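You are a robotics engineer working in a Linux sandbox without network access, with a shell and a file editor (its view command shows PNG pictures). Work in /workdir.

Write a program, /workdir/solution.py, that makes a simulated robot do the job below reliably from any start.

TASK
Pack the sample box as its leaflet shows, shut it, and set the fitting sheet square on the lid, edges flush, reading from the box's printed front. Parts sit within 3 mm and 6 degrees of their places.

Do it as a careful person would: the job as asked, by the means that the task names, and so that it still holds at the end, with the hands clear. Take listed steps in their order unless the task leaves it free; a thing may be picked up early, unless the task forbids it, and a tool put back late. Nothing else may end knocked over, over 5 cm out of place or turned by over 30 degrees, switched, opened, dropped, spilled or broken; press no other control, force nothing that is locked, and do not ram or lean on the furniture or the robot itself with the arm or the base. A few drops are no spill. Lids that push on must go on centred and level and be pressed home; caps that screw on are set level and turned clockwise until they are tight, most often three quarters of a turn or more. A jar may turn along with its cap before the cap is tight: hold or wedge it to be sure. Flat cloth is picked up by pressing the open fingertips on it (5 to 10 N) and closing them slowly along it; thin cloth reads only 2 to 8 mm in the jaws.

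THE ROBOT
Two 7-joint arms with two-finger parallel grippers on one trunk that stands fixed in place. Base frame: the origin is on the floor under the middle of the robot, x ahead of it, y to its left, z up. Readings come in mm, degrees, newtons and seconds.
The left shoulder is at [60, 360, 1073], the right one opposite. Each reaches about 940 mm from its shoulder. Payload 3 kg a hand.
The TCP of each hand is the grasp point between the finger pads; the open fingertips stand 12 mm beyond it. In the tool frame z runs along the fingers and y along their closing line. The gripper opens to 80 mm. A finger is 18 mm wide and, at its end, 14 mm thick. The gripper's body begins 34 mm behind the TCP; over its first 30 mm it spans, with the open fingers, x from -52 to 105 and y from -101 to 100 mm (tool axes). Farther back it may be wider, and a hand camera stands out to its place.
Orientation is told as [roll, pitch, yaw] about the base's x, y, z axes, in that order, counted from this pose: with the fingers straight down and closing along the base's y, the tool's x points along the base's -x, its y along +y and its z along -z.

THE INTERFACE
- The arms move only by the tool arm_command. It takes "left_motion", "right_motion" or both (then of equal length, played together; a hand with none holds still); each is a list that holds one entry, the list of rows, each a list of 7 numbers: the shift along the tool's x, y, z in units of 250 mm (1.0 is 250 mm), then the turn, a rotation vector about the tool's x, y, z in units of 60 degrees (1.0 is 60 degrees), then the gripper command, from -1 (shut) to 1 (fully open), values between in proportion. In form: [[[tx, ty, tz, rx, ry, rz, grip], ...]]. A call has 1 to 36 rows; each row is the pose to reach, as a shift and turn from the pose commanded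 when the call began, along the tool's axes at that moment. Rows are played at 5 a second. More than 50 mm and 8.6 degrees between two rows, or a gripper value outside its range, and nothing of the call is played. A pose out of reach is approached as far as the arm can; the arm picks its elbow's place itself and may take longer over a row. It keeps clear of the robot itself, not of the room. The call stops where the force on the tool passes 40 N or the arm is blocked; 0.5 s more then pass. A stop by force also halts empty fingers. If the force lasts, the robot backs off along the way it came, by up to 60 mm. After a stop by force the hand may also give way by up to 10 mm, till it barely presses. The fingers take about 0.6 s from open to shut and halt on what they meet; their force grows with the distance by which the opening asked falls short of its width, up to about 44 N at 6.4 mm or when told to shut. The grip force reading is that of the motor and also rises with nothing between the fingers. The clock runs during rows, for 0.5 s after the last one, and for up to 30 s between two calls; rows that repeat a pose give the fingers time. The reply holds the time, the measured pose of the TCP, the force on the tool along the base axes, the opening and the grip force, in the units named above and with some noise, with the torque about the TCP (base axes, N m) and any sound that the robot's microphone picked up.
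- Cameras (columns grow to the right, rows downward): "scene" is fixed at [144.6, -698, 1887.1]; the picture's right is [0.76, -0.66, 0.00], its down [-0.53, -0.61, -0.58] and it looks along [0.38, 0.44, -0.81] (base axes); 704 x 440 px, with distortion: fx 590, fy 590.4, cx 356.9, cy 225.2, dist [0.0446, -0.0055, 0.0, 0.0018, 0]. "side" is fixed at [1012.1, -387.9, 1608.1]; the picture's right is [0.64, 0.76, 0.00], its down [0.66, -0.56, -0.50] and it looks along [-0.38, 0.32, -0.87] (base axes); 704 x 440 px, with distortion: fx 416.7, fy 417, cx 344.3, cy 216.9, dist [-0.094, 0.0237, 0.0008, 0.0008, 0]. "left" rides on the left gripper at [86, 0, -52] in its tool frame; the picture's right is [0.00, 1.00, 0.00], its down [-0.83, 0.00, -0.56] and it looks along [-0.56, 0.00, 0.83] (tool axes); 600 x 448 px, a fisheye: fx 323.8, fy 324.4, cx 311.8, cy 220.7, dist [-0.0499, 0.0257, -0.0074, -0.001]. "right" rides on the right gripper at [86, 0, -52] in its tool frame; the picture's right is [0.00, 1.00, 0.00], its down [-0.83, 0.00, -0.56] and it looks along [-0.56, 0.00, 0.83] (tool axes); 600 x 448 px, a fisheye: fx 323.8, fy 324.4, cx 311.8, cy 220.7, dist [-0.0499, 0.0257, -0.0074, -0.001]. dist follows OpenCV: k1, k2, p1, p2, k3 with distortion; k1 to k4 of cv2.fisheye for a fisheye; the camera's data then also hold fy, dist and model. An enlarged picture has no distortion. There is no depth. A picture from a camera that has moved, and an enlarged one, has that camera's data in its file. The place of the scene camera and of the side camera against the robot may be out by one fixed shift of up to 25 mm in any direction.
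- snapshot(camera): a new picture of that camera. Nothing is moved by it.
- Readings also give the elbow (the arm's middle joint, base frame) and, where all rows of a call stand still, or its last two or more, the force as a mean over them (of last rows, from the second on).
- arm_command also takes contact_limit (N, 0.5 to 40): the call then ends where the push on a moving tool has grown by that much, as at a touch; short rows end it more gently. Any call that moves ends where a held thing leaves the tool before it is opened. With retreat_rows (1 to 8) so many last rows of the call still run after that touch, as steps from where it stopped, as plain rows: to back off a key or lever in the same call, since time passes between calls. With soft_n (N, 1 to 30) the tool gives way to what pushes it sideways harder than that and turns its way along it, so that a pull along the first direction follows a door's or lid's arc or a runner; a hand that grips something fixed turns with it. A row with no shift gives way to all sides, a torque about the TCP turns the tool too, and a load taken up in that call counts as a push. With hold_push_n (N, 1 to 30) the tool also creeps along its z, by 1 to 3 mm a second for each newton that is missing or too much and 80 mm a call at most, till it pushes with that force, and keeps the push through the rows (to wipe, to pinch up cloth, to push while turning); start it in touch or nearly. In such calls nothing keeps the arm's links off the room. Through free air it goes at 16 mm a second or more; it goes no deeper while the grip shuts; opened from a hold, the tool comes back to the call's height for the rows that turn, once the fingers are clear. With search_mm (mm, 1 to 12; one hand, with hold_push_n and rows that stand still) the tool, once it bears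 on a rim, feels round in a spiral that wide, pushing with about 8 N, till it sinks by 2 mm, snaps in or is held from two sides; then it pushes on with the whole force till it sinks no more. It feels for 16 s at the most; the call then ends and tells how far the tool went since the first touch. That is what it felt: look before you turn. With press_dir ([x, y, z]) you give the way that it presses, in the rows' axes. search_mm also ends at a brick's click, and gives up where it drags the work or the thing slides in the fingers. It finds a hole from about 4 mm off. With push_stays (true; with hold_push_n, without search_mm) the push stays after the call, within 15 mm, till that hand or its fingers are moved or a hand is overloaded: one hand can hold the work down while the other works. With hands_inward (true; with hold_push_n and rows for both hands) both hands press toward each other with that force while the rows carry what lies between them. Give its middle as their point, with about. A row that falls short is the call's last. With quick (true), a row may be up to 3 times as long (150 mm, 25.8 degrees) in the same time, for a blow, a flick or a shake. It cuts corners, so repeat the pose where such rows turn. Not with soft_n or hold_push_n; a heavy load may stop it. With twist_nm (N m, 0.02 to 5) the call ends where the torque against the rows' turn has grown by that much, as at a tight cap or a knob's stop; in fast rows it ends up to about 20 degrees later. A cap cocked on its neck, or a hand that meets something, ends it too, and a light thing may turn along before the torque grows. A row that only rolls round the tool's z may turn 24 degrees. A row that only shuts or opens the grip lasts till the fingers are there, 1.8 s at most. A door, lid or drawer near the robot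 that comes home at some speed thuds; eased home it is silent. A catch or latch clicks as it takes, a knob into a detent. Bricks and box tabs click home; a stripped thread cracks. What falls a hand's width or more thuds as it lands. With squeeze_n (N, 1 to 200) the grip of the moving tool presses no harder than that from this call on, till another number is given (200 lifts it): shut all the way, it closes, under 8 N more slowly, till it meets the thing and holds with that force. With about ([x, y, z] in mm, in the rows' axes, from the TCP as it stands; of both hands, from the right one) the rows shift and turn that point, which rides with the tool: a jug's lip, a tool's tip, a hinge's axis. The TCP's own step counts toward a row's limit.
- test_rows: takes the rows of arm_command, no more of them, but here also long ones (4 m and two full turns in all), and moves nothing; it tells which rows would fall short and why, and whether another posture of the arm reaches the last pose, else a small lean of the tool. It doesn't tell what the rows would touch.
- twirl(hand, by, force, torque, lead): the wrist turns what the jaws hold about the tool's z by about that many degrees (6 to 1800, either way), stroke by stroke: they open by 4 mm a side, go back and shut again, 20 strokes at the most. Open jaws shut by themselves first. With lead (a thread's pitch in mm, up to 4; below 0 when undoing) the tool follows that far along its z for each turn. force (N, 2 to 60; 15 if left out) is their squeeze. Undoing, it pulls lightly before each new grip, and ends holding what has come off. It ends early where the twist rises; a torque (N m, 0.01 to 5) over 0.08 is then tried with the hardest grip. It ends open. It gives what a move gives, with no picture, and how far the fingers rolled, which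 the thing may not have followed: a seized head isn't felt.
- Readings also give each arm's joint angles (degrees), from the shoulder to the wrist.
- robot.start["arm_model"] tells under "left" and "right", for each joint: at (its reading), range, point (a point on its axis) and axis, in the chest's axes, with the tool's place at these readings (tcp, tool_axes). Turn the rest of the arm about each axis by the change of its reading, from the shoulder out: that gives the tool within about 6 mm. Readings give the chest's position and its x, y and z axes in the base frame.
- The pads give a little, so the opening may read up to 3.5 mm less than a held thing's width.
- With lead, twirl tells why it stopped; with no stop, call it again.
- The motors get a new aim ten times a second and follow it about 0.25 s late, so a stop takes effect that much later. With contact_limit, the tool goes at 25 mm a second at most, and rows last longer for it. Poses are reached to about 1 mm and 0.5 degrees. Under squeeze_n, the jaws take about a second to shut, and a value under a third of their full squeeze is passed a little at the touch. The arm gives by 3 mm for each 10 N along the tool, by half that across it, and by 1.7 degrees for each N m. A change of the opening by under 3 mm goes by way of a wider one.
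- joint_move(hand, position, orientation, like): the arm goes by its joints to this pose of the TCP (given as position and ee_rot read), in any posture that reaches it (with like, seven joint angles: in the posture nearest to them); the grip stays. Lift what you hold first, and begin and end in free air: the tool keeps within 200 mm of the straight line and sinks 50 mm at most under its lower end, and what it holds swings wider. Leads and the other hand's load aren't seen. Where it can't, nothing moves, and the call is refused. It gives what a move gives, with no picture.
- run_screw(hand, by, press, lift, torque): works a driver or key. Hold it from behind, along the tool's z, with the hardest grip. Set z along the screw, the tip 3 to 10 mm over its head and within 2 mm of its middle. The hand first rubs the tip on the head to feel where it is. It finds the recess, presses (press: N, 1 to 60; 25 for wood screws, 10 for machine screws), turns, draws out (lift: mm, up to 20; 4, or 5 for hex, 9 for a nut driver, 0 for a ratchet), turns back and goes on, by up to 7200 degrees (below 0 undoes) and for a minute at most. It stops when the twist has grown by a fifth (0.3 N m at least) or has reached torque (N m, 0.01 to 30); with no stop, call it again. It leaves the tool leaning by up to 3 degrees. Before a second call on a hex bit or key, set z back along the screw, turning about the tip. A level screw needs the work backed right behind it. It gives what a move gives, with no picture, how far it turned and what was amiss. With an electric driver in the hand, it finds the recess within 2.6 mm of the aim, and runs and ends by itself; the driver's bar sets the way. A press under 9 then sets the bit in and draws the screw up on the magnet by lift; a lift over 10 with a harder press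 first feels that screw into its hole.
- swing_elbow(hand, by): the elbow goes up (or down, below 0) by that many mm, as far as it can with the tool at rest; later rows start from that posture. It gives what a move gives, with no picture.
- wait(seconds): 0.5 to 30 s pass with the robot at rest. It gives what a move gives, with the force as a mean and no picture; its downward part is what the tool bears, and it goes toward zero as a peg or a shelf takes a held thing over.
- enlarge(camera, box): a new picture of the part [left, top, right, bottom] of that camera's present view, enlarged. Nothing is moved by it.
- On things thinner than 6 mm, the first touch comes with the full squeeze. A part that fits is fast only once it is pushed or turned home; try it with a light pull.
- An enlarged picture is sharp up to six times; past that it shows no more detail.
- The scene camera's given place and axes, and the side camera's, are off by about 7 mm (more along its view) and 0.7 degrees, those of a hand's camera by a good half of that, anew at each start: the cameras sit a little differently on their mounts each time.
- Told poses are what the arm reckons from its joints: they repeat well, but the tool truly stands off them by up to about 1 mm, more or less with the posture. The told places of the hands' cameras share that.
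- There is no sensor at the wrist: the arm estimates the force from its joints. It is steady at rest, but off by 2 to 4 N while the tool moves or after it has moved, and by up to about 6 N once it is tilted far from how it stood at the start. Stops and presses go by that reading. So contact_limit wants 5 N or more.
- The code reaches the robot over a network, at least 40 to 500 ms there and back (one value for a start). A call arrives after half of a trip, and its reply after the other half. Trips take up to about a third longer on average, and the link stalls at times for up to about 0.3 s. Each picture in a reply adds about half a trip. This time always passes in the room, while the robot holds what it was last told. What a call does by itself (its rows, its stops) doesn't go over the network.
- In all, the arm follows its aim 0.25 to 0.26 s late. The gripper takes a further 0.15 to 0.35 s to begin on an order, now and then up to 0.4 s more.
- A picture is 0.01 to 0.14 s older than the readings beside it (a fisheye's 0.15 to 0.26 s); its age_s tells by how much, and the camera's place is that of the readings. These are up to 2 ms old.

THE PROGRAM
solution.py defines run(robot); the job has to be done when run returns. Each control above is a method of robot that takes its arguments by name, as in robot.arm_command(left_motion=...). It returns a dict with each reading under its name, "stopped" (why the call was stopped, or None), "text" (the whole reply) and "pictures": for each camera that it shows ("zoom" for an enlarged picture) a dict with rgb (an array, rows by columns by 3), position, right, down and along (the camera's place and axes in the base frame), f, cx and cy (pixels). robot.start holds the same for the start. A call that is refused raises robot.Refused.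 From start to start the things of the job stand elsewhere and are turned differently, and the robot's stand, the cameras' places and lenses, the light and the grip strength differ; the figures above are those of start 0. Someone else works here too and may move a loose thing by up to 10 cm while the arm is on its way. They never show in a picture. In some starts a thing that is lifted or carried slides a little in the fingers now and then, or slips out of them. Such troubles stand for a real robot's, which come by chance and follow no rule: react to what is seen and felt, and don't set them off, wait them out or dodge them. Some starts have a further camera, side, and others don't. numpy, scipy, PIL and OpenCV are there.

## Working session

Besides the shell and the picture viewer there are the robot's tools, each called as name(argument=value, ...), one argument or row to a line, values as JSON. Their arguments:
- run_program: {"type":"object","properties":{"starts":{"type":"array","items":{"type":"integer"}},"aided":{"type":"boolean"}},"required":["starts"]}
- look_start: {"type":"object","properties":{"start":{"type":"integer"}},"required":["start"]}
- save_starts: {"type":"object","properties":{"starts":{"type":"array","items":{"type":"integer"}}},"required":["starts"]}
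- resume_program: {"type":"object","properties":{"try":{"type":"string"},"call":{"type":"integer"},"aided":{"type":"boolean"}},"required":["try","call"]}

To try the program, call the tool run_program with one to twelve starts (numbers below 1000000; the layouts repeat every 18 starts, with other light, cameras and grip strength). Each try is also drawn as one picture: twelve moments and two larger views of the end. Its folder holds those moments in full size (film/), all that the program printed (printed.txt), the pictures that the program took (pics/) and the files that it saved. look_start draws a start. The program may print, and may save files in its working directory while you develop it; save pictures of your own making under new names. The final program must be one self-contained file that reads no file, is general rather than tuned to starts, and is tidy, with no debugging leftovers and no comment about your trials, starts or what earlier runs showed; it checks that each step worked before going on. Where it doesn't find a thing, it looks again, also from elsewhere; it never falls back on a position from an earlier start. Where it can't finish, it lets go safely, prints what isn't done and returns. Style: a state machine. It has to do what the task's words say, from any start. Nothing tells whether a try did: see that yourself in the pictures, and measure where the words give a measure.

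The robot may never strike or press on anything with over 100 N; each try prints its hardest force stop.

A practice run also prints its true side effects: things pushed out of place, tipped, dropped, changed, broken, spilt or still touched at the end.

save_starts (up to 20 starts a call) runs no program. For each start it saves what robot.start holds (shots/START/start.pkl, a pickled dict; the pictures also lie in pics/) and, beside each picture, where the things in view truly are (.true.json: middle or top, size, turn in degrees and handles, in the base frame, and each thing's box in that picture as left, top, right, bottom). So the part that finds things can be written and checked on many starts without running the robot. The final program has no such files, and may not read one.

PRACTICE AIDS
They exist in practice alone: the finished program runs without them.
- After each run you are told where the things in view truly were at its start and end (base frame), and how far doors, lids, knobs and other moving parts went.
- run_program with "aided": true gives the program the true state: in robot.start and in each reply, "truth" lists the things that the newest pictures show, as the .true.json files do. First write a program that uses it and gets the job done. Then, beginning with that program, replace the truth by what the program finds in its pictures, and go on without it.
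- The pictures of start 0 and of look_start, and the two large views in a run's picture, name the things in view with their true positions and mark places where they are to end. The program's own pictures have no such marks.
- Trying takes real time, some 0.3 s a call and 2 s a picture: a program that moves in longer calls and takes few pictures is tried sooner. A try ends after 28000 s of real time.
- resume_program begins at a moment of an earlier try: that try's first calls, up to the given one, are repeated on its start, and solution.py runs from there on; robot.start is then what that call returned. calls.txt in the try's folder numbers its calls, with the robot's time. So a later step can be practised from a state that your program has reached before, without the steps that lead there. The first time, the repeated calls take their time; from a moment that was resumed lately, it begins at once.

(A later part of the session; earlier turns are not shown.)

```bash
cd /workdir && sed -n 1,300p src/60_job.py
```

```text
# ---------------------------------------------------------------- the job

# Views: the camera's x, y and height, the tool's yaw, and the slant of the line of sight.
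FIRST_VIEWS = ((430, -130, 450, 0, 22), (470, 60, 470, 0, 25), (470, -300, 470, 0, 25))
PART_VIEWS = ((-70, -280, 330, 10, 10), (50, -330, 330, 90, 20), (180, -250, 350, 160, 0), (110, -80, 340, 195, 8))
SLANTED_BOX_VIEW, BOX_VIEW, FRONT_VIEW = (0, 20, 330, -45, 22), (-60, -20, 350, 0, 15), (-170, 0, 320, 0, 35)
CLOSE_BOX_VIEW, SHEET_VIEW = (-40, 0, 250, 0, 10), (-150, 185, 260, -50, 36)
LID_VIEWS = {"right": (140, -210, 340, 100, 25), "left": (10, 130, 340, 10, 12)}
BEHIND_VIEWS = ((190, -190, 340, 110, 25), (210, -50, 360, 150, 0))
LEFT_VIEWS = ((-80, 10, 330, 10, 12), (-90, 230, 330, 0, 12), (20, 300, 330, -90, 18), (130, 170, 340, -175, 5))

PECKS = 0.0, 0.0, -1.0, 1.0, -1.8, 1.8

# Scooping: the sheet's tilt, the fingers' slope and their opening, from under the edge to the grip.
SCOOP = ((2, 40, 80), (6, 33, 70), (10, 26, 56), (14, 20, 40), (18, 19, 20), (20, 20, 8), (20, 20, 0))
LANDING, UNSCOOP = (17, 17, 0), ((17, 17, 8), (13, 20, 40), (10, 26, 66), (8.5, 36, 80))
SCOOP_SLOPE, SCOOP_INSET, PAD_BACK = 42.0, 8.0, 8.0
SCOOP_POSTURE = [40.0, 8.0, -28.0, 137.0, -116.0, 18.0, 46.0]
SHEET_RUN_ON = 15.0  # by this much the sheet runs on over the lid as it is let go


def scoop_pose(sheet, pivot, skew, sheet_tilt, slope, opening):
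    """The tool with its lower pad under the end of a sheet that tilts about a line at this x.

    A skewed hand takes the sheet near its corner, which would otherwise touch the palm.
    """
    arm = pivot + SHEET_LENGTH / 2 - SCOOP_INSET
    touch = shift(pivot - arm * cos(sheet_tilt), -1.3 * skew, arm * sin(sheet_tilt) - SHEET_THICKNESS)
    slant = turn(y=sheet_tilt) @ turn(z=skew) @ turn(y=slope - sheet_tilt - 90)
    return sheet @ touch @ slant @ tool_pose((0, 0, 0), -90) @ shift(0, opening / 2, PAD_BACK)


class Job:
    """The state machine. Each state is a method that returns the next one."""

    def __init__(self, robot):
        self.robot = robot
        self.scene = Scene()
        self.right, self.left = (Arm(robot, name) for name in HANDS)
        self.planners = {arm: Planner(self.scene, arm) for arm in (self.right, self.left)}
        self.arm = self.right
        self.attempts = Counter()
        self.part = self.hold = self.span = None
        self.early_touches = 0
        self.sheet_hold = None
        self.holding_lid = self.sheet_set = False

    @property
    def planner(self):
        return self.planners[self.arm]

    def laden(self, arm):
        return arm is self.arm and self.hold is not None

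    def run(self):
        state = self.survey
        try:
            while state:
                if self.scene.astray and not self.holding_lid:
                    self.find_box()
                state = state()
        except (Trouble, self.robot.Refused) as trouble:
            print("Stopped:", trouble)
            self.let_go()
        for arm in (self.right, self.left):
            self.park(arm)
        self.report()

    def attempt(self, what, limit):
        self.attempts[what] += 1
        if self.attempts[what] > limit:
            raise Trouble(f"could not {what}")

    def report(self):
        left_over = [f"pack the {part.name}" for part in PARTS if part not in self.scene.packed]
        left_over += ["shut the lid"] * bool(self.scene.lid) + ["set the sheet on the lid"] * (not self.sheet_set)
        print("Not done: " + ", ".join(left_over) if left_over else "Done.")

    # Moving about and looking

    def soar(self, arm, goal, jaws):
        """Rises above everything and goes to a pose that is as high, by the joints if the straight way ends at a limit."""
        rise = CRUISE - arm.pose[2, 3]
        if rise > 30:
            arm.move(shift(z=rise) @ arm.pose)
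        return arm.move(goal, jaws=jaws) or not arm.stopped and arm.take_posture(goal, HOME_POSTURE)

    def park(self, arm):
        goal = arm.viewpoint(np.array([330, 400 * arm.side, TABLE + 420]), 0, tilt(arm.mount))
        for _ in range(2):
            if gap(arm.pose, goal)[0] > 30:
                self.soar(arm, goal, arm.jaws)
        return gap(arm.pose, goal)[0] < 100

    def make_room(self, arm):
        """Only one arm at a time moves over the bench."""
        if not self.holding_lid and not self.park(self.left if arm is self.right else self.right):
            raise Trouble("one arm is in the way of the other")

    def fly(self, arm, goal):
        self.make_room(arm)
        return self.soar(arm, goal, arm.jaws if self.laden(arm) else FULL_OPENING)

    def travel(self, arm, goal, jaws=None, load=()):
        self.make_room(arm)
        opening = arm.opening if jaws is None else max(jaws, arm.opening)
        stops = self.planners[arm].route(goal, opening, load)
        return stops is not None and arm.move(*stops, jaws=jaws, step=25.0 if load else 40.0)

    def look(self, arm):
        """Takes a picture and brings the scene up to date with it."""
        view = arm.picture()
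        if self.laden(arm):
            view.blinds.append((arm.pose @ self.hold, self.part.half + 2))
        view.shows_box = self.scene.take_in(view)
        if self.scene.ground:
            self.scene.review(view)
        return view

    def viewpoint(self, arm, spot, frame=None):
        frame = self.scene.box if frame is None else frame
        return arm.viewpoint(carry(frame, spot[:3]), heading(frame) + spot[3], spot[4])

    def look_from(self, arm, spot, frame=None):
        self.fly(arm, self.viewpoint(arm, spot, frame))
        return self.look(arm)

    def look_into_pocket(self, part):
        return self.look_from(self.right, (part.pocket[0] - 50, part.pocket[1] / 2, 240, 0, 15))

    def find_box(self):
        for spot in FIRST_VIEWS:
            view = self.look_from(self.right, spot, shift(z=TABLE))
            if view.shows_box:
                return view
        raise Trouble("the box is not to be seen")

    def take_stock(self, views):
        """Looks for every part that is unaccounted for, and maps the ground."""
        for part in self.missing():
            self.scene.find_part(part, views)
        for view in views:
            self.scene.map_ground(view)

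    def missing(self):
        return [part for part in PARTS if part not in {**self.scene.packed, **self.scene.loose, **self.scene.doubtful}]

    def measure_lid(self, arm):
        for spot in (LID_VIEWS[arm.name], FRONT_VIEW):
            angle = self.scene.lid_angle(self.look_from(arm, spot))
            if angle is not None:
                self.scene.lid = 0.0 if angle < 2.0 else LID_OPEN if angle > LID_OPEN - 10 else angle
                return self.scene.lid
        raise Trouble("the lid is not to be seen")

    def find_sheet(self, views):
        """Looks for the sheet on its rest, on the shut lid and on the bench."""
        heights = [REST_SIZE[2]] + [LID_TOP] * (not self.scene.lid) + [0.0]
        self.scene.sheet = None
        if not any(self.scene.find_sheet(views, height + SHEET_THICKNESS) for height in heights):
            return False
        if self.sheet_lies_at(REST_SIZE[2]):
            self.scene.rest = self.scene.sheet @ shift(z=-SHEET_THICKNESS - REST_SIZE[2] / 2)
        return True

    def sheet_lies_at(self, height):
        return abs(self.scene.sheet[2, 3] - TABLE - height) < 6

    # States: taking stock

    def survey(self):
        views = [self.find_box()] + [self.look_from(self.right, spot) for spot in (SLANTED_BOX_VIEW, *PART_VIEWS)]
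        left_views = [self.look_from(self.left, spot) for spot in LEFT_VIEWS]
        for fixture in FIXTURES:
            self.scene.find_fixture(fixture, views + left_views)
        self.find_sheet(left_views)
        self.take_stock(views + left_views)
        return self.choose

    def tactic(self, part, lid):
        """The state, arm and part with which to get at this part, with the lid at this angle, or None."""
        planners = [planner for arm, planner in self.planners.items() if arm is self.right or lid == LID_OPEN]
        near = [other for other, pose in self.scene.loose.items()
                if other is not part and gap(pose, self.scene.loose[part])[0] < 130]
        for state, plan in ((self.pick, Planner.best_grasp), (self.drag, Planner.dragging)):
            for planner in planners:
                if plan(planner, part, [], lid):
                    return state, planner.arm, part
            for planner, other in product(planners, near):
                if planner.best_grasp(other, lid=lid) and plan(planner, part, [other], lid):
                    return self.pick, planner.arm, other
        return None

    def choose(self):
        """Decides which part to take up next and how, and whether the lid has to make way for it."""
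        scene = self.scene
        waiting = [part for part in PARTS if part not in scene.packed]
        if scene.doubtful:
            return self.examine
        if not waiting:
            return self.inspect
        for planner in self.planners.values():
            planner.verdicts.clear()
        if self.holding_lid:
            tactics = (self.tactic(part, LID_AJAR) for part in waiting if part in scene.loose and not self.tactic(part, LID_OPEN))
            state, self.arm, self.part = next(filter(None, tactics), (self.open_lid, self.right, None))
            return state
        self.part = waiting[0]
        if self.part in scene.loose:
            tactic = self.tactic(self.part, LID_OPEN)
            if tactic:
                state, self.arm, self.part = tactic
                return state
            if self.tactic(self.part, LID_AJAR):
                return self.hold_lid
            self.arm = self.right
            if self.planner.inching(self.part):
                return self.drag
            del scene.loose[self.part]
        return self.search

    def search(self):
        """Looks over the bench again; a part that is nowhere on it lies under the lid."""
        self.attempt(f"find the {self.part.name} where a hand can take it", 5)
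        views = []
        for spot in (*PART_VIEWS, BOX_VIEW):
            views.append(self.look_from(self.right, spot))
            if self.scene.find_part(self.part, views[-1:]):
                break
        self.take_stock(views)
        return self.hold_lid if self.part in self.missing() and not self.holding_lid else self.choose

    def examine(self):
        """Looks at a doubtful part from several sides, until it is clear where it lies and which way up."""
        arm, scene = self.right, self.scene
        part = next(iter(scene.doubtful))
        self.attempt(f"make out how the {part.name} lies", 20)
        views, level, weight = [], [], 0.0

        def likeliest():
            return max((scene.weigh(part, guess, views) for guess in guesses), key=lambda verdict: verdict[0])

        for tool in self.planners[arm].peeks(part):
            self.travel(arm, tool, FULL_OPENING)
            views.append(self.look(arm))
            level += scene.guesses(part, views[-1])
            guesses = level + (scene.perches(part, views) if len(views) > 1 else [])
            if guesses:
                arm.enlarge(views[-1], carry(likeliest()[2], CORNERS * part.half))
                weight, marked, pose = likeliest()
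                if weight:
                    scene.doubtful[part] = pose
                if marked and part is not RAIL and (len(views) > 2 or not part.aloft(pose)):
                    break
        scene.settle(part, weight > 0)
        for view in views:
            scene.map_ground(view)
        self.part = part
        return self.check_landing if part is scene.due and scene.near_seat(part) else self.choose

    def check_landing(self):
        """A part that has fallen right into its pocket is left there."""
        scene, view = self.scene, self.look_into_pocket(self.part)
        if not scene.near_seat(self.part) or scene.fit_in_box(self.part, view) is None:
            return self.choose
        del scene.loose[self.part]
        self.arm = self.right
        return self.check_pocket

    # States: the lid

    def take_lid(self):
        """Takes the lid's side edge loosely between the left fingers; tells whether that worked."""
        arm, scene = self.left, self.scene
        self.look_from(arm, LID_VIEWS["left"])
        box, (pose, opening) = scene.box, cage(scene.box, scene.lid)
        if self.travel(arm, shift(*40 * box[:3, 1]) @ pose, opening + 30):
            self.look(arm)
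            self.holding_lid = scene.box_stands_at(box) and arm.move(pose, step=15.0, contact_limit=8) and arm.grip(opening)
            if not self.holding_lid:
                self.leave_lid()
        return self.holding_lid

    def lead_lid(self, to):
        scene = self.scene
        poses, openings = zip(*(cage(scene.box, angle) for angle in np.linspace(scene.lid, to, int(abs(to - scene.lid) / 4) + 2)))
        self.left.play(poses, openings)
        scene.lid = to
        scene.doubt_box(2.0)

    def leave_lid(self):
        arm = self.left
        arm.move(shift(*40 * self.scene.box[:3, 1]) @ arm.pose, step=10.0)
        arm.move(shift(z=90) @ arm.pose)
        self.holding_lid = False

    def lay_lid_back(self):
        self.park(self.right)
        self.lead_lid(LID_OPEN - 2)
        self.left.grip(self.left.jaws + 25)
```

```bash
cd /workdir && sed -n 300,720p src/60_job.py
```

```text
        self.left.grip(self.left.jaws + 25)
        self.leave_lid()
        self.scene.lid = LID_OPEN

    def hold_lid(self):
        """Holds the lid ajar with the left hand, so that the right one gets at what lay under it."""
        self.attempt("get at what lies under the lid", 5)
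        if self.take_lid():
            self.lead_lid(LID_AJAR)
            self.take_stock([self.look_from(self.right, spot) for spot in BEHIND_VIEWS])
        return self.choose

    def open_lid(self):
        self.attempt("open the lid again", 7)
        if self.holding_lid or self.take_lid():
            self.lay_lid_back()
        if not self.measure_lid(self.left):
            raise Trouble("the lid fell shut")
        return self.choose if self.scene.lid == LID_OPEN else self.open_lid

    def shut_lid(self):
        self.attempt("shut the lid", 3)
        if self.take_lid():
            self.lead_lid(LID_AJAR)
            self.leave_lid()
            self.scene.lid = 0.0
        return self.shut_lid if self.measure_lid(self.left) > LID_AJAR else self.press_lid

    def press_lid(self):
        """Presses the lid home near its front edge."""
        arm, scene = self.left, self.scene
        self.attempt("press the lid home", 3)
        home = scene.box @ tool_pose((25 - BOX_DEPTH / 2, 0, LID_TOP + TIP))
        if self.travel(arm, shift(z=15 + BOX_DEPTH * sin(scene.lid)) @ home, 0.0):
            arm.move(shift(z=-6) @ home, step=3.0, contact_limit=12)
            arm.move(shift(z=40) @ home, step=15.0)
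        return self.press_lid if self.measure_lid(arm) else self.locate_sheet

    # States: the parts

    def pick(self):
        arm, part, scene = self.arm, self.part, self.scene
        self.attempt(f"pick up the {part.name}", 16)
        arm.raise_elbow()
        for _ in range(3):
            planned = scene.loose[part]
            grasp = next((grasp for grasp in self.planner.grasps(part, planned, self.planner.room([part]))
                          if arm.can_follow([grasp.stand_off, grasp.tool])), None)
            if grasp is None or not self.travel(arm, grasp.stand_off, grasp.jaws):
                self.planner.blocked += [grasp.tool] if grasp else []
                del scene.loose[part]
                break
            view = self.look(arm)
            if part not in scene.loose or scene.astray:
                break
            moved = scene.loose[part] @ inverse(planned)
            tool = view.aim(moved @ grasp.tool)
            if gap(tool, grasp.tool)[0] < 3 and self.planner.clear(self.planner.room([part]), tool, grasp.jaws, 1):
                return self.close_on(grasp, tool)
        return self.choose

    def drag(self):
        """Slides a part out of a tight corner under the fingertips."""
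        arm, part, scene = self.arm, self.part, self.scene
        self.attempt(f"slide the {part.name} out", 5)
        planned, (tool, slide) = scene.loose[part], self.planner.dragging(part) or self.planner.inching(part)
        if self.travel(arm, shift(z=STAND_OFF) @ tool, 0.0):
            self.look(arm)
            if part in scene.loose and gap(planned, scene.loose[part])[0] < 4 and not scene.astray:
                self.slide(arm, tool, slide, 9.0)
                scene.loose[part] = slide @ planned
                arm.grip(FULL_OPENING / 2)
                self.look(arm)
        return self.choose

    def slide(self, arm, tool, motion, force):
        """Sets the fingertips on a thing at this pose, moves them while they press, and lifts them off.

        A thing turns under them only while it slides, so they go round small loops as they turn.
        """
        arm.move(shift(z=8) @ tool, step=20.0)
        arm.move(shift(z=-2) @ tool, step=1.5, contact_limit=5)
        press = {"hold_push_n": force, "press_dir": (-arm.pose[2, :3]).tolist()}
        arm.play([arm.pose] * 3, **press)
        loops = int(abs(heading(motion)) / 8 + 0.9)
        way = arm.line(arm.pose, motion @ arm.pose, 3.0, abs(heading(motion)) / (14 * loops) if loops else 1.0)
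        angles = np.linspace(0, 360 * loops, len(way) + 1)[1:]
        arm.play([shift(6 * cos(angle) - 6, 6 * sin(angle)) @ pose for angle, pose in zip(angles, way)], **press)
        arm.move(shift(z=12) @ arm.pose, step=5.0)
        arm.move(shift(z=STAND_OFF - 12) @ arm.pose, step=25.0)

    def close_on(self, grasp, tool):
        arm, part = self.arm, self.part
        away = shift(*STAND_OFF * grasp.out) @ tool
        arm.move(shift(*25 * grasp.out) @ tool, step=15.0)
        if arm.move(tool, step=5.0, contact_limit=9):
            arm.settle(tool)
            arm.grip(0.0, squeeze_n=part.squeeze)
            if abs(arm.opening - grasp.span + 1) < 3.5:
                del self.scene.loose[part]
                self.hold, self.span, self.early_touches = grasp.hold, grasp.span, 0
                arm.move(away, step=8.0)
                return self.carry
            arm.grip(grasp.jaws)
        else:
            self.planner.blocked.append(tool)
        arm.move(away, step=15.0)
        self.scene.doubt(part, self.scene.loose[part])
        return self.choose

    def load(self):
        return [(self.hold, self.part.half)]

    def check_hold(self):
        """Looks at the part in the fingers; returns the picture, or None if it does not show how the part is held."""
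        if not self.holding():
            return None
        view = self.look(self.arm)
        view.blinds.pop()
        hold = self.scene.fit_held(self.part, self.hold, view)
        if hold is None:
            self.arm.rest()
            return None
        self.hold = hold
        return view

    def holding(self):
        return self.arm.opening > min(self.part.size) / 2

    def carry(self):
        """Decides whether the part goes into the box now or is set down first."""
        seen = self.check_hold()
        if not self.holding():
            return self.dropped
        ready = seen and self.part is self.scene.due and self.scene.lid == LID_OPEN
        return self.pack if ready and self.planner.packing(self.part, self.hold, self.span) is not None else self.set_aside

    def set_aside(self):
        """Sets the part down on the bench, turning it toward upright if it has tumbled.

        Where it touches down too early in one place after another, it sits lower in the fingers than it seems to.
        """
        arm, part, planned = self.arm, self.part, self.hold
        self.attempt(f"set the {part.name} down", 16)
        arm.raise_elbow()
        parking = self.planner.parking(part, planned, self.span)
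        if parking is None:
            raise Trouble(f"there is no room to set the {part.name} down")
        spot, pose = parking
        arrived = self.travel(arm, spot.stand_off, load=self.load())
        self.check_hold()
        if not self.holding():
            return self.dropped
        distance, angle = gap(planned, self.hold)
        if distance > 3 or angle > 3 or self.scene.astray:
            return self.set_aside
        goal, above = shift(z=-0.5) @ spot.tool @ planned @ inverse(self.hold), arm.pose
        if arrived:
            arm.move(goal, step=5.0, contact_limit=7)
        if not self.holding():
            return self.dropped
        if not np.all(np.less(gap(arm.pose, goal), (4 + 5 * self.early_touches, 3))):
            self.early_touches += arrived
            self.planner.blocked.append(goal)
            arm.move(above, step=10.0)
            return self.set_aside
        self.release(spot.jaws, spot.out)
        if part in self.scene.upset or self.early_touches:
            self.scene.doubt(part, pose)
        else:
            self.scene.loose[part] = pose
            self.look(arm)
        return self.choose

    def release(self, jaws, out):
        arm = self.arm
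        arm.grip(jaws)
        self.hold = None
        arm.move(shift(*15 * out) @ arm.pose, step=5.0)
        arm.move(shift(*(STAND_OFF - 15) * out) @ arm.pose, step=20.0)

    def pack(self):
        """Brings the part over its pocket and down to the foam, steering by pictures that show both."""
        arm, part, scene = self.arm, self.part, self.scene
        self.attempt(f"get the {part.name} into its pocket", 6)
        view = None
        for height in (BOX_HEIGHT + 14, FOAM_TOP + 6):
            aim = self.planner.packing(part, self.hold, self.span, steady=view is not None)
            if aim is None:
                return self.withdraw
            goal = scene.box @ shift(z=height + part.half[2] - aim[2, 3]) @ aim @ inverse(self.hold)
            arrived = self.lower(view.aim(goal)) if view else self.travel(arm, goal, load=self.load())
            closer = self.check_hold()
            if closer and not arrived:
                self.planner.blocked.append(scene.box @ aim @ inverse(self.hold))
            view = closer if closer and closer.shows_box else view
            if not (arrived and closer and view) or scene.astray:
                return self.withdraw
        return self.insert(view)

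    def insert(self, view):
        """Sinks the part in its pocket; where it meets the rim, it is tried a little to either side."""
        arm, part, scene = self.arm, self.part, self.scene
        for aside in PECKS:
            aim = self.planner.packing(part, self.hold, self.span, steady=True)
            if aim is None:
                break
            self.lower(view.aim(scene.box @ aim @ inverse(self.hold) @ shift(x=aside - part.recess)))
            closer = self.check_hold()
            if closer is None:
                break
            view = closer if closer.shows_box else view
            off = inverse(aim) @ inverse(scene.box) @ view.locate(arm.pose) @ self.hold
            if np.abs(off[:2, 3]).max() < 2.2 and off[2, 3] < 1.5 and tilt(off) < 2.5:
                self.release(self.span + RELEASE_SWING - 2, UP)
                scene.doubt_box(3.0 if part is RAIL else 0.7)
                return self.check_pocket
            arm.move(shift(z=max(FOAM_TOP + 4 + part.half[2] - aim[2, 3] - off[2, 3], 3)) @ arm.pose, step=5.0)
        return self.withdraw

    def lower(self, goal):
        """Gets in line above the goal, then comes down on it by touch."""
        arm = self.arm
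        above = shift(z=max(arm.pose[2, 3] - goal[2, 3], 0)) @ goal
        return arm.move(above, step=10.0, swing=3.0) and arm.move(goal, step=4.0, contact_limit=7)

    def withdraw(self):
        """Lifts the part out of the box for another go."""
        arm = self.arm
        if not self.holding():
            return self.dropped
        if self.scene.over_box(arm.pose):
            bottom = (arm.pose @ self.hold)[2, 3] - self.part.half[2]
            arm.move(shift(z=max(TABLE + BOX_HEIGHT + 30 - bottom, 20)) @ arm.pose, step=10.0)
        return self.carry

    def seated(self, part, view):
        """Whether the part lies in its pocket; where the picture leaves a doubt, a second one is taken from above it."""
        scene = self.scene
        scene.packed[part] = part.seat()
        pose = scene.fit_in_box(part, view)
        if pose is None:
            pose = scene.fit_in_box(part, self.look_into_pocket(part))
        if pose is None:
            scene.doubt(part, scene.box @ scene.packed.pop(part))
        else:
            scene.packed[part] = inverse(scene.box) @ pose
        return pose is not None

    def check_pocket(self):
        self.scene.packed[self.part] = self.part.seat()
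        if not self.seated(self.part, self.look(self.arm)):
            return self.choose
        print(f"Packed the {self.part.name}.")
        return self.centre_rail if list(self.scene.packed) == [RAIL] else self.choose

    def centre_rail(self):
        """The rail's narrow foot lets it stand toward the front of its pocket; the shut fingers then push it to the middle."""
        arm, scene = self.right, self.scene
        self.attempts["centre the rail"] += 1
        if RAIL not in scene.packed or RAIL.pocket[0] - scene.packed[RAIL][0, 3] < 1.3 or self.attempts["centre the rail"] > 3:
            return self.choose
        box, end = scene.box, tool_pose((RAIL.pocket[0] - RAIL.half[1] - FINGER_WIDTH / 2 + 0.3, 0, FOAM_TOP + 1.5 + TIP))
        if self.travel(arm, box @ shift(-8, 0, 35) @ end, 0.0):
            view = self.look(arm)
            start, goal = (view.aim(scene.box @ shift(-back) @ end) for back in (8, 0))
            if view.shows_box and scene.box_stands_at(box) and self.lower(start):
                arm.move(goal, step=1.0, contact_limit=12)
                arm.move(start, step=4.0)
                scene.doubt_box(2.0)
            arm.move(shift(z=STAND_OFF) @ arm.pose, step=20.0)
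        self.seated(RAIL, self.look_from(arm, CLOSE_BOX_VIEW))
        return self.centre_rail

    def inspect(self):
        """A last look at every part in the box before the lid hides them."""
        self.attempt("get every part to lie in its pocket", 4)
        view = self.look_from(self.right, CLOSE_BOX_VIEW)
        return self.shut_lid if all(self.seated(part, view) for part in PARTS) else self.choose

    def dropped(self):
        arm, part = self.arm, self.part
        print(f"The {part.name} slipped out of the fingers.")
        held = arm.pose @ self.hold
        floor = TABLE + FOAM_TOP * self.scene.over_box(held, 10)
        self.scene.doubt(part, shift(*held[:2, 3], floor + part.half[2]) @ turn(z=heading(held)))
        self.hold = None
        arm.move(shift(z=60) @ arm.pose, step=20.0)
        return self.choose

    # States: the sheet

    def locate_sheet(self):
        self.attempt("find the sheet", 6)
        views = []
        for spot in LEFT_VIEWS:
            views.append(self.look_from(self.left, spot))
            if len(views) > 1 and self.find_sheet(views):
                return self.square_sheet if self.sheet_lies_at(LID_TOP) else self.scoop_sheet
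        return self.locate_sheet

    def scoop_sheet(self):
        """Gets the lower finger under the end of the sheet that overhangs its rest, and lifts it into the grip."""
        arm, scene = self.left, self.scene
        self.attempt("pick up the sheet", 4)
        if not self.sheet_lies_at(REST_SIZE[2]):
            raise Trouble("the sheet lies flat on the bench")
        end = turn(z=0 if scene.sheet[0, 0] > 0 else 180)

        def pose(*stage):
            return scoop_pose(scene.sheet @ end, REST_SIZE[0] / 2, *stage)

        def before(back):
            return shift(*(scene.sheet @ end)[:3, :3] @ [-back, 0, -2.5]) @ pose(skew, 0, SCOOP_SLOPE, FULL_OPENING)

        skew = next((skew for skew in range(0, 30, 3) if arm.bend(pose(skew, *SCOOP[-1])) > 30), 30)
        self.fly(arm, shift(z=170) @ before(35))
        arm.take_posture(shift(z=150) @ before(35), SCOOP_POSTURE)
        if not (arm.move(shift(z=30) @ before(35), step=20.0) and arm.move(before(35), step=5.0, contact_limit=9)):
            return self.locate_sheet
        sheet = scene.fit_sheet(scene.sheet, [self.look(arm)], 2.0)
        if sheet is None:
            return self.locate_sheet
        scene.sheet = sheet
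        arm.settle(before(30))
        arm.move(before(0), step=6.0, contact_limit=9)
        for stage in SCOOP:
            arm.move(pose(skew, *stage), jaws=stage[2], step=5.0, swing=3.0)
        arm.grip(0.0, squeeze_n=200)
        self.sheet_hold = scene.sheet, end, skew
        scene.sheet = None
        return self.lay_sheet

    def lay_sheet(self):
        """Brings the sheet round over the lid and lays it there, a little askew where the wrist bends no farther."""
        arm, scene = self.left, self.scene
        self.attempt("lay the sheet on the lid", 4)
        box, (_, end, skew) = scene.box, self.sheet_hold
        for askew in range(0, 46, 2):
            place = scene.sheet_place @ end @ turn(z=-askew)
            landing = scoop_pose(place, SHEET_LENGTH / 2, skew, *LANDING)
            if arm.bend(landing) + arm.droop(landing) < -14 * self.attempts["lay the sheet on the lid"]:
                break
        if self.swing_sheet(shift(z=100) @ landing):
            self.look(arm)
            if scene.box_stands_at(box) and self.unscoop(place, SHEET_LENGTH / 2):
                scene.covered = True
                return self.locate_sheet
        if not arm.lost_hold:
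            return self.lay_sheet
        print("The sheet slipped out of the fingers.")
        self.leave_sheet()
        return self.locate_sheet

    def swing_sheet(self, goal):
        """Takes the sheet to a pose in free air. It is turned while it hangs, which keeps the wrist clear of its limits."""
        arm = self.left
        arm.move(shift(z=max(TABLE + 220 - arm.pose[2, 3], 0)) @ arm.pose, step=15.0)
        hanging = [tool_pose((*carry(at, (0, 0, 100))[:2], TABLE + 330), yaw_of(at)) for at in (arm.pose, goal)]
        if not arm.stopped:
            arm.move(*hanging, goal, step=25.0, swing=5.0)
        return arm.nearly_at(goal)

    def unscoop(self, place, pivot):
        """Lowers the sheet on to this place and draws the finger out from under it; tells whether it got there."""
        arm, skew = self.left, self.sheet_hold[2]
        place = place @ shift(-SHEET_RUN_ON)
        landing = shift(z=1) @ scoop_pose(place, pivot, skew, *LANDING)
        arm.move(shift(z=20) @ landing, step=15.0)
        if arm.stopped or not (arm.move(landing, step=8.0) or arm.nearly_at(landing)):
            return False
        for stage in UNSCOOP:
            arm.move(scoop_pose(place, pivot, skew, *stage), jaws=stage[2], step=5.0, swing=3.0)
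        arm.move(shift(*-36 * place[:3, 0]) @ arm.pose, step=3.0)
        self.leave_sheet()
        return True

    def leave_sheet(self):
        arm, self.sheet_hold = self.left, None
        arm.move(shift(z=max(CRUISE - arm.pose[2, 3], 0)) @ arm.pose, step=25.0)
        arm.take_posture(self.viewpoint(arm, LEFT_VIEWS[0]), HOME_POSTURE)

    def square_sheet(self):
        """Turns and slides the sheet under the open fingertips until its edges are flush with the lid's."""
        arm, scene = self.left, self.scene
        self.attempt("square the sheet", 12)
        view = self.look_from(arm, SHEET_VIEW)
        scene.sheet = scene.fit_sheet(scene.sheet, [view], 6.0)
        if scene.sheet is None or not view.shows_box:
            return self.locate_sheet
        error = inverse(scene.sheet_place) @ scene.sheet
        off = np.linalg.norm(error[:2, 3]) + SHEET_LENGTH / 2 * abs(np.radians(heading(error)))
        if off < (1.4 if self.attempts["square the sheet"] < 8 else 2.4):
            self.sheet_set = True
            return None
        spin, middle = np.clip(-2 * heading(error), -120, 120), shift(*scene.sheet[:2, 3], scene.sheet_place[2, 3] + TIP)
        press = middle @ tool_pose((0, 0, 0), arm.middle_yaw(middle @ FINGERS_DOWN) - spin / 2)
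        goal = shift(*scene.sheet_place[:2, 3], middle[2, 3]) @ turn(z=spin) @ turn_of(press)
        arm.move(shift(z=STAND_OFF) @ press)
        self.slide(arm, view.aim(press), goal @ inverse(press), 6.0)
        scene.sheet = scene.sheet_place
        scene.doubt_box(0.7)
        return self.square_sheet

    def let_go(self):
        """Puts down whatever a hand still holds."""
        if self.hold is not None:
            arm = self.arm
            arm.move(shift(z=TABLE - (arm.pose @ self.hold)[2, 3]) @ arm.pose, step=5.0, contact_limit=7)
            self.release(self.span + RELEASE_SWING, UP)
        if self.holding_lid:
            self.lay_lid_back()
        if self.sheet_hold:
            source, end, skew = self.sheet_hold
            if self.swing_sheet(shift(z=130) @ scoop_pose(source @ end, REST_SIZE[0] / 2, skew, *LANDING)):
                self.unscoop(source @ end, REST_SIZE[0] / 2)


def run(robot):
    Job(robot).run()
```

```bash
cd /workdir && cat src/50_plan.py
```

```text
# ---------------------------------------------------------------- planning

CRUISE = TABLE + 260.0
STAND_OFF = 55.0
PARKING_ZONE = (-195.0, 240.0), (-360.0, 300.0)
RELEASE_SWING = 15.0  # by this much the jaws spring open as they let go
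ROOMY, TIGHT, SNUG = (8.0, 5.0), (4.5, 2.0), (2.5, 1.2)  # the play in the jaws and the margin round the hand
FOREARM = (0, 0), (45, 0), (85, 0), (80, 70), (70, 140), (20, 200), (0, 260)
CAGE_RADIUS, CAGE_OVERLAP, CAGE_PLAY = 108.0, 17.0, 7.0
CAGE_YAW, CAGE_PITCH, CAGE_ROLLS = 115.0, 63.0, (-40.0, 20.0)


def body_cuboids(tool):
    camera = [cuboid(tool, (64, 107), (-15, 15), (-75, -32)), cuboid(tool, (22, 64), (-6, 6), (-95, -60))]
    leads = [cuboid(tool, (-15, 15), (-104, 104), (-130, -110)), cuboid(tool, (-25, 25), (-88, 88), (-158, -120))]
    return palm_cuboids(tool) + camera + leads


@lru_cache(maxsize=None)
def body_spheres():
    flange = [[0, 0, -back, radius] for back, radius in ((115, 38), (140, 47), (165, 50), (200, 56), (235, 56))]
    return np.concatenate([skin(body_cuboids(np.eye(4)), 14, 1.5), flange])


@lru_cache(maxsize=None)
def hand_spheres(opening):
    levels = np.arange(TIP, -38, -3.0)
    thickness = np.interp(-levels, (-TIP, 11, 15, 20), (14, 18.6, 21, 27))
    fingers = [[x, side * (opening / 2 + share * thick), z, 0] for z, thick in zip(levels, thickness)
               for side, x, share in product((1, -1), (-9.5, 0, 9.5), np.linspace(0, 1, 7 if z == TIP else 3))
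               if x or share == 1 or z == TIP]
    return np.concatenate([fingers, body_spheres()])


def arm_spheres(arm, tool, opening, load=()):
    """Spheres that stand for the hand, what it holds, the wrist and the forearm, which bulges on its inner side."""
    hand = np.concatenate([hand_spheres(round(opening * 2) / 2)] + [skin([solid], 10) for solid in load])
    wrist = arm.wrist(tool)
    inward = unit(arm.shoulder - wrist)
    inner = -arm.side * unit(np.cross(tool[:3, 2], inward))
    rising = unit(inward + [0, 0, 0.5])
    links = [[*(wrist + aside * inner + up * rising), 51.0] for aside, up in FOREARM]
    return np.concatenate([np.c_[carry(tool, hand[:, :3]), hand[:, 3]], links])


class Room:
    """What an arm must keep clear of."""

    def __init__(self, cuboids, ground=None):
        self.ground = ground
        self.back = np.array([inverse(pose) for pose, _ in cuboids])
        self.halves = np.array([half for _, half in cuboids])

    def distances(self, points):
        local = self.back[:, :3, :3] @ points.T + self.back[:, :3, 3:]
        beyond = np.abs(local) - self.halves[..., None]
        distances = (np.sqrt(np.square(np.maximum(beyond, 0)).sum(1)) + np.minimum(beyond.max(1), 0)).min(0)
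        return np.minimum(distances, self.ground.distance(points) - 3) if self.ground else distances

    def clearance(self, spheres):
        """The bench top's height is known so well that a hair above it counts as room."""
        above = (spheres[:, 2] - spheres[:, 3]).min() - TABLE
        return min((self.distances(spheres[:, :3]) - spheres[:, 3]).min(), above + 4 * (above > 1.5))


@dataclass
class Grasp:
    """A way to hold a part: the tool's pose, the part's pose in the tool, and the way out from there."""
    tool: np.ndarray
    hold: np.ndarray
    span: float
    jaws: float
    out: np.ndarray

    @property
    def stand_off(self):
        return shift(*STAND_OFF * self.out) @ self.tool


def cage(box, angle):
    """The left tool's pose with the lid's side edge between its fingers, and an opening that never pinches the lid."""
    lid = box @ lid_frame(angle)
    tool = turn_of(box) @ tool_pose((0, 0, 0), CAGE_YAW, CAGE_PITCH)
    tool = tool @ turn(z=-np.clip(np.degrees(np.arctan2(*lid[:3, 2] @ tool[:3, :2])), *CAGE_ROLLS))
    aslant = np.abs(lid[:3, 2] @ tool[:3, :3])
    opening = (aslant @ [FINGER_WIDTH, 0, CAGE_OVERLAP] + LID_THICKNESS) / aslant[1] + CAGE_PLAY
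    point = carry(lid, (CAGE_RADIUS, (BOX_WIDTH - CAGE_OVERLAP) / 2, -LID_THICKNESS / 2))
    return shift(*point) @ tool @ shift(z=CAGE_OVERLAP / 2 - TIP), opening


def cage_cuboids(box):
    """The left hand while it holds the lid ajar, with some room round it."""
    tool, opening = cage(box, LID_AJAR)
    wrist = [cuboid(tool, (-50, 50), (-50, 50), (-150, -100)), cuboid(tool, (-100, 100), (-100, 100), (-300, -150))]
    return [(pose, half + 8) for pose, half in finger_cuboids(tool, opening) + body_cuboids(tool) + wrist]


def closing_frames(part, pose):
    """The lines on which the jaws can close: an upright frame with y along it, the part's pose in that, and its span."""
    if part.round:
        level = np.degrees(np.arctan2(pose[2, 1], pose[2, 0]))
        yaws = range(0, 180, 15) if abs(pose[2, 2]) > cos(8) else [level]
        lines = [(pose @ turn(z=yaw), axis) for yaw in yaws for axis in (1, 2)[:1 + (abs(pose[2, 2]) < sin(20))]]
    else:
        lines = [(pose, axis) for axis in range(3) if part.size[axis] <= WIDEST_GRASP and abs(pose[2, axis]) < sin(40)]
    for (lying, axis), way in product(lines, (1, -1)):
        frame, across = shift(*place_of(pose)), way * lying[:3, axis]
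        along = unit(np.cross(across, UP))
        frame[:3, :3] = np.transpose([along, across, np.cross(along, across)])
        yield frame, inverse(frame) @ lying @ turn(z=180 * (part.round and way < 0)), part.size[axis]


def stances(part, hold, span, spare=0.0):
    """The attitudes in which a held part can be let go on the bench, with the rests that it then tips into, best first.

    With something to spare, they still serve when the part sits a little differently in the fingers.
    """
    hand, found = hand_spheres(round(min(span + RELEASE_SWING, FULL_OPENING))), []
    for rest in part.rests:
        half = np.abs(rest[:3, :3]) @ part.half
        steepest = max(0.75 * np.degrees(np.arctan2(half[:2].min(), half[2])) - 3 - 3 * spare, 0)
        spins = (turn(z=yaw) for yaw in range(0, 360, 90 if part.round else 360))
        for spin, slant in product(spins, sorted(range(-30, 31, 3), key=abs)):
            line = (rest @ spin @ inverse(hold))[:3, 1]
            if abs(slant) > steepest or abs(line[2]) > sin(40):
                continue
            stance, final = part.grounded(turn(*slant * line) @ rest @ spin), part.grounded(rest @ spin)
            tool = stance @ inverse(hold)
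            lowest = (hand[:, :3] @ tool[2, :3] - hand[:, 3]).min() + tool[2, 3]
            if tool[2, 2] < -cos(60 + tool[2, 3] / 6 - 3 * spare) and lowest > 2 + spare and (stance - final)[2, 3] < 12 - 3 * spare:
                found.append((part.turns(rest), len(found), stance, final))
                break
    return [entry[2:] for entry in sorted(found)]


class Planner:
    """Chooses grasps, places and routes that keep an arm clear of the scene."""

    def __init__(self, scene, arm):
        self.scene, self.arm = scene, arm
        self.verdicts, self.blocked = {}, []

    def room(self, but=(), lid=None):
        """The scene without these parts and with the lid at this angle; while it is ajar, the left hand holds it."""
        scene, lid = self.scene, self.scene.lid if lid is None else lid
        keeper = cage_cuboids(scene.box) if lid == LID_AJAR else []
        return Room(box_cuboids(scene.box) + lid_cuboids(scene.box, lid) + keeper + scene.part_cuboids(but)
                    + scene.sheet_cuboids() + scene.fixtures, scene.ground)

    def shunned(self, tool):
        """Whether the hand has met something unforeseen on its way to about this pose."""
        return any(np.all(np.less(gap(tool, blocked), (20, 12))) for blocked in self.blocked)

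    def clearance(self, room, tool, opening, load=()):
        return room.clearance(arm_spheres(self.arm, tool, opening, load))

    def clear(self, room, tool, opening, margin, load=()):
        """Whether the arm keeps this margin; a sample of its spheres settles most cases."""
        spheres = arm_spheres(self.arm, tool, opening, load)
        return room.clearance(spheres[::11]) > margin and room.clearance(spheres) > margin

    def peeks(self, part):
        """Poses from which the camera sees a doubtful part aslant and from close by, from one side after the other."""
        scene, arm = self.scene, self.arm
        for wind in (-45, 45, 135, -135):
            point, room, screens = place_of(scene.doubtful[part]), self.room(), scene.screens([part])
            yaw = arm.middle_yaw(tool_pose(point)) + wind
            for slant, distance in ((35, 190), (35, 250), (24, 210), (24, 290), (8, 260)):
                tool = arm.viewpoint(point + distance * (turn(z=yaw) @ turn(y=-slant))[:3, 2], yaw, slant)
                if self.clear(room, tool, FULL_OPENING, 15) and not screened(place_of(tool @ arm.mount), point + 15 * UP, screens):
                    yield tool
                    break

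    def over(self, pose, by):
        return self.arm.drawn_in(shift(z=by) @ pose, pose)

    def way_out(self, room, tool, jaws, hold, part, margin):
        """A direction in which the hand can leave, with and without the part, to a place from which it can rise; or None."""
        if not self.clear(room, tool, jaws, margin):
            return None
        for out in (UP, -tool[:3, 2]):
            poses = [shift(*back * out) @ tool for back in (8, 18, 30, 42, STAND_OFF)]
            if (self.arm.reaches(poses[-1]) and self.clear(room, poses[0], jaws, margin)
                    and all(self.clear(room, pose, jaws, margin, [(hold, part.half - margin - 1)]) for pose in poses[1:])
                    and all(self.clear(room, self.over(poses[-1], by), jaws, 3, [(hold, part.half)]) for by in (20, 45, 75, 120))):
                return out
        return None

    def grasp_options(self, part, pose, easy, square):
        """Grasps, the most natural first, as (tool, hold, span). Jaws that do not meet a part squarely turn it.

        A tumbled part is taken aslant near an upper edge, so that the hand can turn far before it meets the bench;
        the hand leans the most where the part stands tallest.
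        """
        options, turning = [], square and part.turns(pose) > 0
        pitches = (0, 8, -8, 16) + (-16, 24, -24, 36, -36, 48, -48) * (not easy)
        rolls, skews = (5, -5, 10, -10, 16, -16, 23, -23), (15, -15, 28, -28) * (not part.round)
        slants = [(0, 0)] + ([(roll, 0) for roll in rolls] + [(0, skew) for skew in skews]) * (not square)
        for frame, lying, span in closing_frames(part, pose):
            end, top = (np.min(part.half / np.maximum(np.abs(lying[axis, :3]), 1e-6)) for axis in (0, 2))
            if turning:
                alongs, heights = ([6] if part.round and abs(lying[axis, 2]) < 0.5 else [far - 22] if far > 50 else
                                   [far - 2, far - 5, far - 8] for axis, far in ((0, end), (2, top)))
                points = product([side * along for along in alongs for side in (1, -1)], heights)
                pitches = [*range(-78, -50, 6), *range(54, 79, 6)] if top > 50 else range(-48, 49, 6)
            else:
                alongs = [0] + [side * far for far in (20, 35, 50) for side in (1, -1) if far < end - 15 and not square]
                top = part.half[2] * abs(lying[2, 2]) if part.round else top
                points = product(alongs, [top + TIP - depth for depth in {part.depth, max(part.depth - 4, 7), 13}])
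            wind = abs(self.arm.wind(frame @ FINGERS_DOWN))
            for (along, height), pitch, (roll, skew) in product(points, pitches, slants):
                depth = top + TIP - height
                if depth > 0.5 * abs(roll) + 5:
                    cost = (abs(abs(pitch) - 45 - (top - end) / 3) + abs(along) - end - depth if turning else
                            abs(pitch) + 3 * abs(roll) + 2 * abs(skew) + abs(along) + abs(depth - part.depth))
                    options.append((cost + wind / 10, len(options), frame, lying, span, (along, 0, height), pitch, roll, skew))
        for _, _, frame, lying, span, point, pitch, roll, skew in sorted(options):
            yield frame @ tool_pose(point, skew, pitch, roll), inverse(tool_pose(point, 0, pitch, roll / 2)) @ lying, span

    def advances(self, part, pose, hold, span):
        """Whether this hold takes an upright part into its pocket, or a tumbled one nearer to upright."""
        turns = part.turns(pose)
        key = part, turns, *np.rint(hold[:3] * [20, 20, 20, 1]).ravel()
        if key not in self.verdicts:
            self.verdicts[key] = (any(part.turns(rest) < turns for _, rest in stances(part, hold, span, 1.0)) if turns
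                                  else self.packing(part, hold, span) is not None)
        return self.verdicts[key]

    def sequels(self, part, pose):
        """A few dozen of the grasps that would advance the job with the part in this pose."""
        options = [option for option in self.grasp_options(part, pose, True, True) if self.advances(part, pose, *option[1:])]
        return options[::len(options) // 80 * 2 + 1]

    def clear_grasp(self, part, pose, room, option, play, margin):
        """The grasp with this play between the jaws and the part, if it keeps the margin from everything else."""
        tool, hold, span = option
        slant = np.linalg.norm((inverse(tool) @ pose @ inverse(hold))[[0, 2], 1]) * (not part.round) + abs(tool[2, 1]) / 2
        jaws = min(span / np.sqrt(1 - slant ** 2) + 2 * play + 22 * slant, FULL_OPENING)
        out = self.way_out(room, tool, jaws, hold, part, margin)
        if out is not None and Room([(hold, part.half)]).distances(body_spheres()[:, :3]).min() > 4 and not self.shunned(tool):
            return Grasp(tool, hold, span, jaws, out)
        return None

    def grasps(self, part, pose, room, easy=False):
        """The grasps that are clear: first those that advance the job, and roomy ones before tight ones."""
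        boxed = self.scene.over_box(pose)
        for least, advancing in product((TIGHT, SNUG)[:1 + boxed], (True,) if easy else (True, False)):
            tight = []
            for option in self.grasp_options(part, pose, easy, advancing):
                grasp = self.arm.reaches(option[0], 125 if easy else 145) and self.clear_grasp(part, pose, room, option, *least)
                if grasp and (not advancing or self.advances(part, pose, *option[1:])):
                    roomy = self.clear_grasp(part, pose, room, option, *ROOMY)
                    if roomy:
                        yield roomy
                    elif boxed or not easy:
                        tight.append(grasp)
                    if len(tight) > 60:
                        break
            yield from tight

    def best_grasp(self, part, but=(), lid=None):
        return next(self.grasps(part, self.scene.loose[part], self.room([part, *but], lid)), None)

    def presses(self, part, pose, room):
        """Poses with the shut fingertips on top of a part, the most upright first."""
        height, solid = np.abs(pose[2, :3]) @ part.half, Room([(pose, part.half)])
        alongs = (0, 30, -30, 45, -45, 60, -60, 65, -65) if part is RAIL else (0,)
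        pitches = (0, -15, 15) + (-22, 22, -30, 30, -33, 38, -45, 45) * (not part.round)
        for pitch, along, yaw in product(pitches, alongs, range(0, 360, 15)):
            tool = tool_pose(carry(pose, (along, 0, 0)) + UP * height, yaw, pitch) @ shift(9 * np.sign(pitch), 0, -TIP)
            if (self.arm.reaches(tool, 135) and all(self.clear(room, shift(z=up) @ tool, 0, 3) for up in (0, 25, STAND_OFF))
                    and solid.distances(carry(tool, body_spheres()[:, :3])).min() > 4):
                yield tool

    def drags(self, part, room):
        """For each direction, the ever longer slides that a part can make under the fingertips, as (tool, slide)."""
        scene, pose = self.scene, self.scene.loose[part]
        presses, body = list(self.presses(part, pose, room)), skin([(pose, part.half)], 8)[:, :3]
        margin, boxed = min(room.distances(body).min() - 1, 6.0), scene.over_box(pose)

        def open_to(slide):
            place = place_of(slide @ pose)
            borne = boxed or scene.ground.on_bench(place) or place[0] > min(pose[0, 3], scene.box[0, 3])
            return borne and room.distances(carry(slide, body)).min() > margin

        def free(tool):
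            return self.arm.reaches(tool) and self.clear(room, tool, 0, 3)

        for way in range(0, 360, 20) if presses else ():
            slides = list(takewhile(open_to, (shift(far * cos(way), far * sin(way)) for far in range(10, 31 if boxed else 161, 10))))
            tools = []
            for tool in presses:
                if len(tools) < len(slides) and free(slides[len(tools)] @ tool):
                    tools += [tool] * (len(list(takewhile(free, (slide @ tool for slide in slides)))) - len(tools))
            if len(tools) > 1:
                yield list(zip(tools, slides))

    def dragging(self, part, but=(), lid=None):
        """The shortest drag that leads to an easy grasp, or else a long one that leads to any; or None."""
        pose, room = self.scene.loose[part], self.room([part, *but], lid)
        runs = sorted(self.drags(part, room), key=len, reverse=True)
        short = [run[count - 2:count] for count in range(2, 17) for run in runs if count <= len(run)]
        for easy, ends in [(True, ends) for ends in short] + [(False, run[-2:]) for run in runs]:
            if all(any(self.grasps(part, slide @ pose, room, easy)) for _, slide in ends):
                return ends[-1]
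        return None

    def inching(self, part):
        """A drag that only brings the part nearer to the box, so that the next one may do more; or None."""
        def distance(slide):
            return gap(slide @ self.scene.loose[part], self.scene.box)[0]

        drags = (run[-1] for run in self.drags(part, self.room([part])) if distance(run[-1][1]) < distance(shift()) - 18)
        return min(drags, key=lambda drag: distance(drag[1]), default=None)

    def packing(self, part, hold, span, steady=False):
        """Where in the box's frame to let the part go: as deep in its pocket as leaves the jaws room to open.

        The hand leans toward the front where it has to: the rail lies close to the back wall, and a pocket may lie far off.
        A steady hand keeps the way that it faces now.
        """
        scene, depth, rail = self.scene, FOAM_TOP - SEAT, part is RAIL
        earlier = [(scene.box @ other.seat(), other.half) for other in PARTS[:PARTS.index(part)]]
        room = Room(box_cuboids(scene.box) + lid_cuboids(scene.box, LID_OPEN) + earlier + scene.part_cuboids((part, *scene.packed)))
        options = []
        for yaw, lean, sink in product(range(0, 360, 90 if part.round else 180), (10, 12) if rail else (0, 4), (8, 7, 6, 5, 4, 3)):
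            pivot = shift(*part.pocket, FOAM_TOP - sink / 2)
            aim = pivot @ turn(y=-lean) @ inverse(pivot) @ part.seat(depth - sink) @ turn(z=yaw)
            tool = scene.box @ aim @ inverse(hold)
            turned = steady and gap(tool, self.arm.pose)[1] > 40
            if self.arm.reaches(tool, 135) and tool[2, 2] < -cos(28) and not turned and not self.shunned(tool):
                aside = np.linalg.norm((tool @ self.arm.mount)[:2, 3] - scene.box[:2, 3])
                options.append((lean * (1 if rail else 3) - 1.5 * sink + aside / 20, len(options), aim, tool))
        opening, margins = (span, [1.0]) if rail else (span + RELEASE_SWING, [2.5, 1.5, 0.5, -0.8])
        for margin, (_, _, aim, tool) in product(margins, sorted(options)):
            if self.clear(room, tool, opening, margin) and all(self.clear(room, shift(z=up) @ tool, span, 0.5) for up in (0, 10, 20)):
                return aim
        return None

    def parking(self, part, hold, span):
        """A way to set the part down where it hinders no other and is easy to take up again, and how it will lie; or None."""
        scene, jaws = self.scene, min(span + RELEASE_SWING, FULL_OPENING)
        room, later = self.room([part]), self.room([part], LID_OPEN)
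        points = plane(scene.box, *PARKING_ZONE, TABLE - scene.box[2, 3], 15.0).reshape(-1, 3)
        points = points[np.argsort(np.linalg.norm(points - place_of(self.arm.pose), axis=1))]
        space = later.distances(points + 10 * UP)
        wanted = [self.best_grasp(other) for other in PARTS if other in scene.loose]
        reserved = [arm_spheres(self.arm, grasp.tool, grasp.jaws)[:, :3] for grasp in wanted if grasp]
        tiers = (38, reserved, True), (24, reserved, True), (14, reserved, True), (14, reserved[:1], True), (14, [], False)
        for stance, rest in stances(part, hold, span):
            least = wrap(yaw_of(self.arm.pose) - yaw_of(stance @ inverse(hold)))
            sequels, wobbly = self.sequels(part, rest), gap(stance, rest)[1] > 1 or part.turns(rest) == 1
            body, surround = (skin([(np.eye(4), part.half + more)], 12)[:, :3] for more in (0, 25 * wobbly))
            for free, kept, easy in tiers:
                yaws = sorted(range(-180, 180, 30), key=lambda yaw: abs(yaw - 90 * (not easy)))
                for point, yaw in product(points[space > free + 10], yaws):
                    spot = shift(*point) @ turn(z=least + yaw)
                    pose, tool = spot @ rest, spot @ stance @ inverse(hold)
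                    if not self.arm.reaches(tool, 125) or self.shunned(tool) or not scene.ground.on_bench(carry(pose, surround)):
                        continue
                    if later.distances(carry(pose, body)).min() < free or any(
                            Room([(pose, part.half)]).distances(spheres).min() < 9 for spheres in kept):
                        continue
                    out = self.way_out(room, tool, jaws, hold, part, 2.0)
                    if out is None or easy and not any(self.arm.reaches(spot @ next_tool, 125) and self.clear_grasp(
                            part, pose, later, (spot @ next_tool, *others), *ROOMY) for next_tool, *others in sequels):
                        continue
                    if self.arm.can_follow([tool]):
                        return Grasp(tool, hold, span, jaws, out), pose
        return None

    def route(self, goal, opening, load=()):
        """Stops that lead to the goal: up, across at the lowest height that is clear, and down; or None."""
        arm, room = self.arm, self.room()
        ends = min(self.clearance(room, pose, opening, load) for pose in (arm.pose, goal))
        for margin, height in product((12.0, 0.5), np.arange(min(arm.pose[2, 3], goal[2, 3]), max(goal[2, 3], CRUISE) + 40, 20)):
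            stops = [self.over(pose, height - pose[2, 3]) for pose in (arm.pose, goal) if height > pose[2, 3]] + [goal]
            if all(self.clear(room, pose, opening, min(margin, ends - 1), load) for pose in arm.way(stops, 15.0, 8.0)):
                return stops
        return None
```

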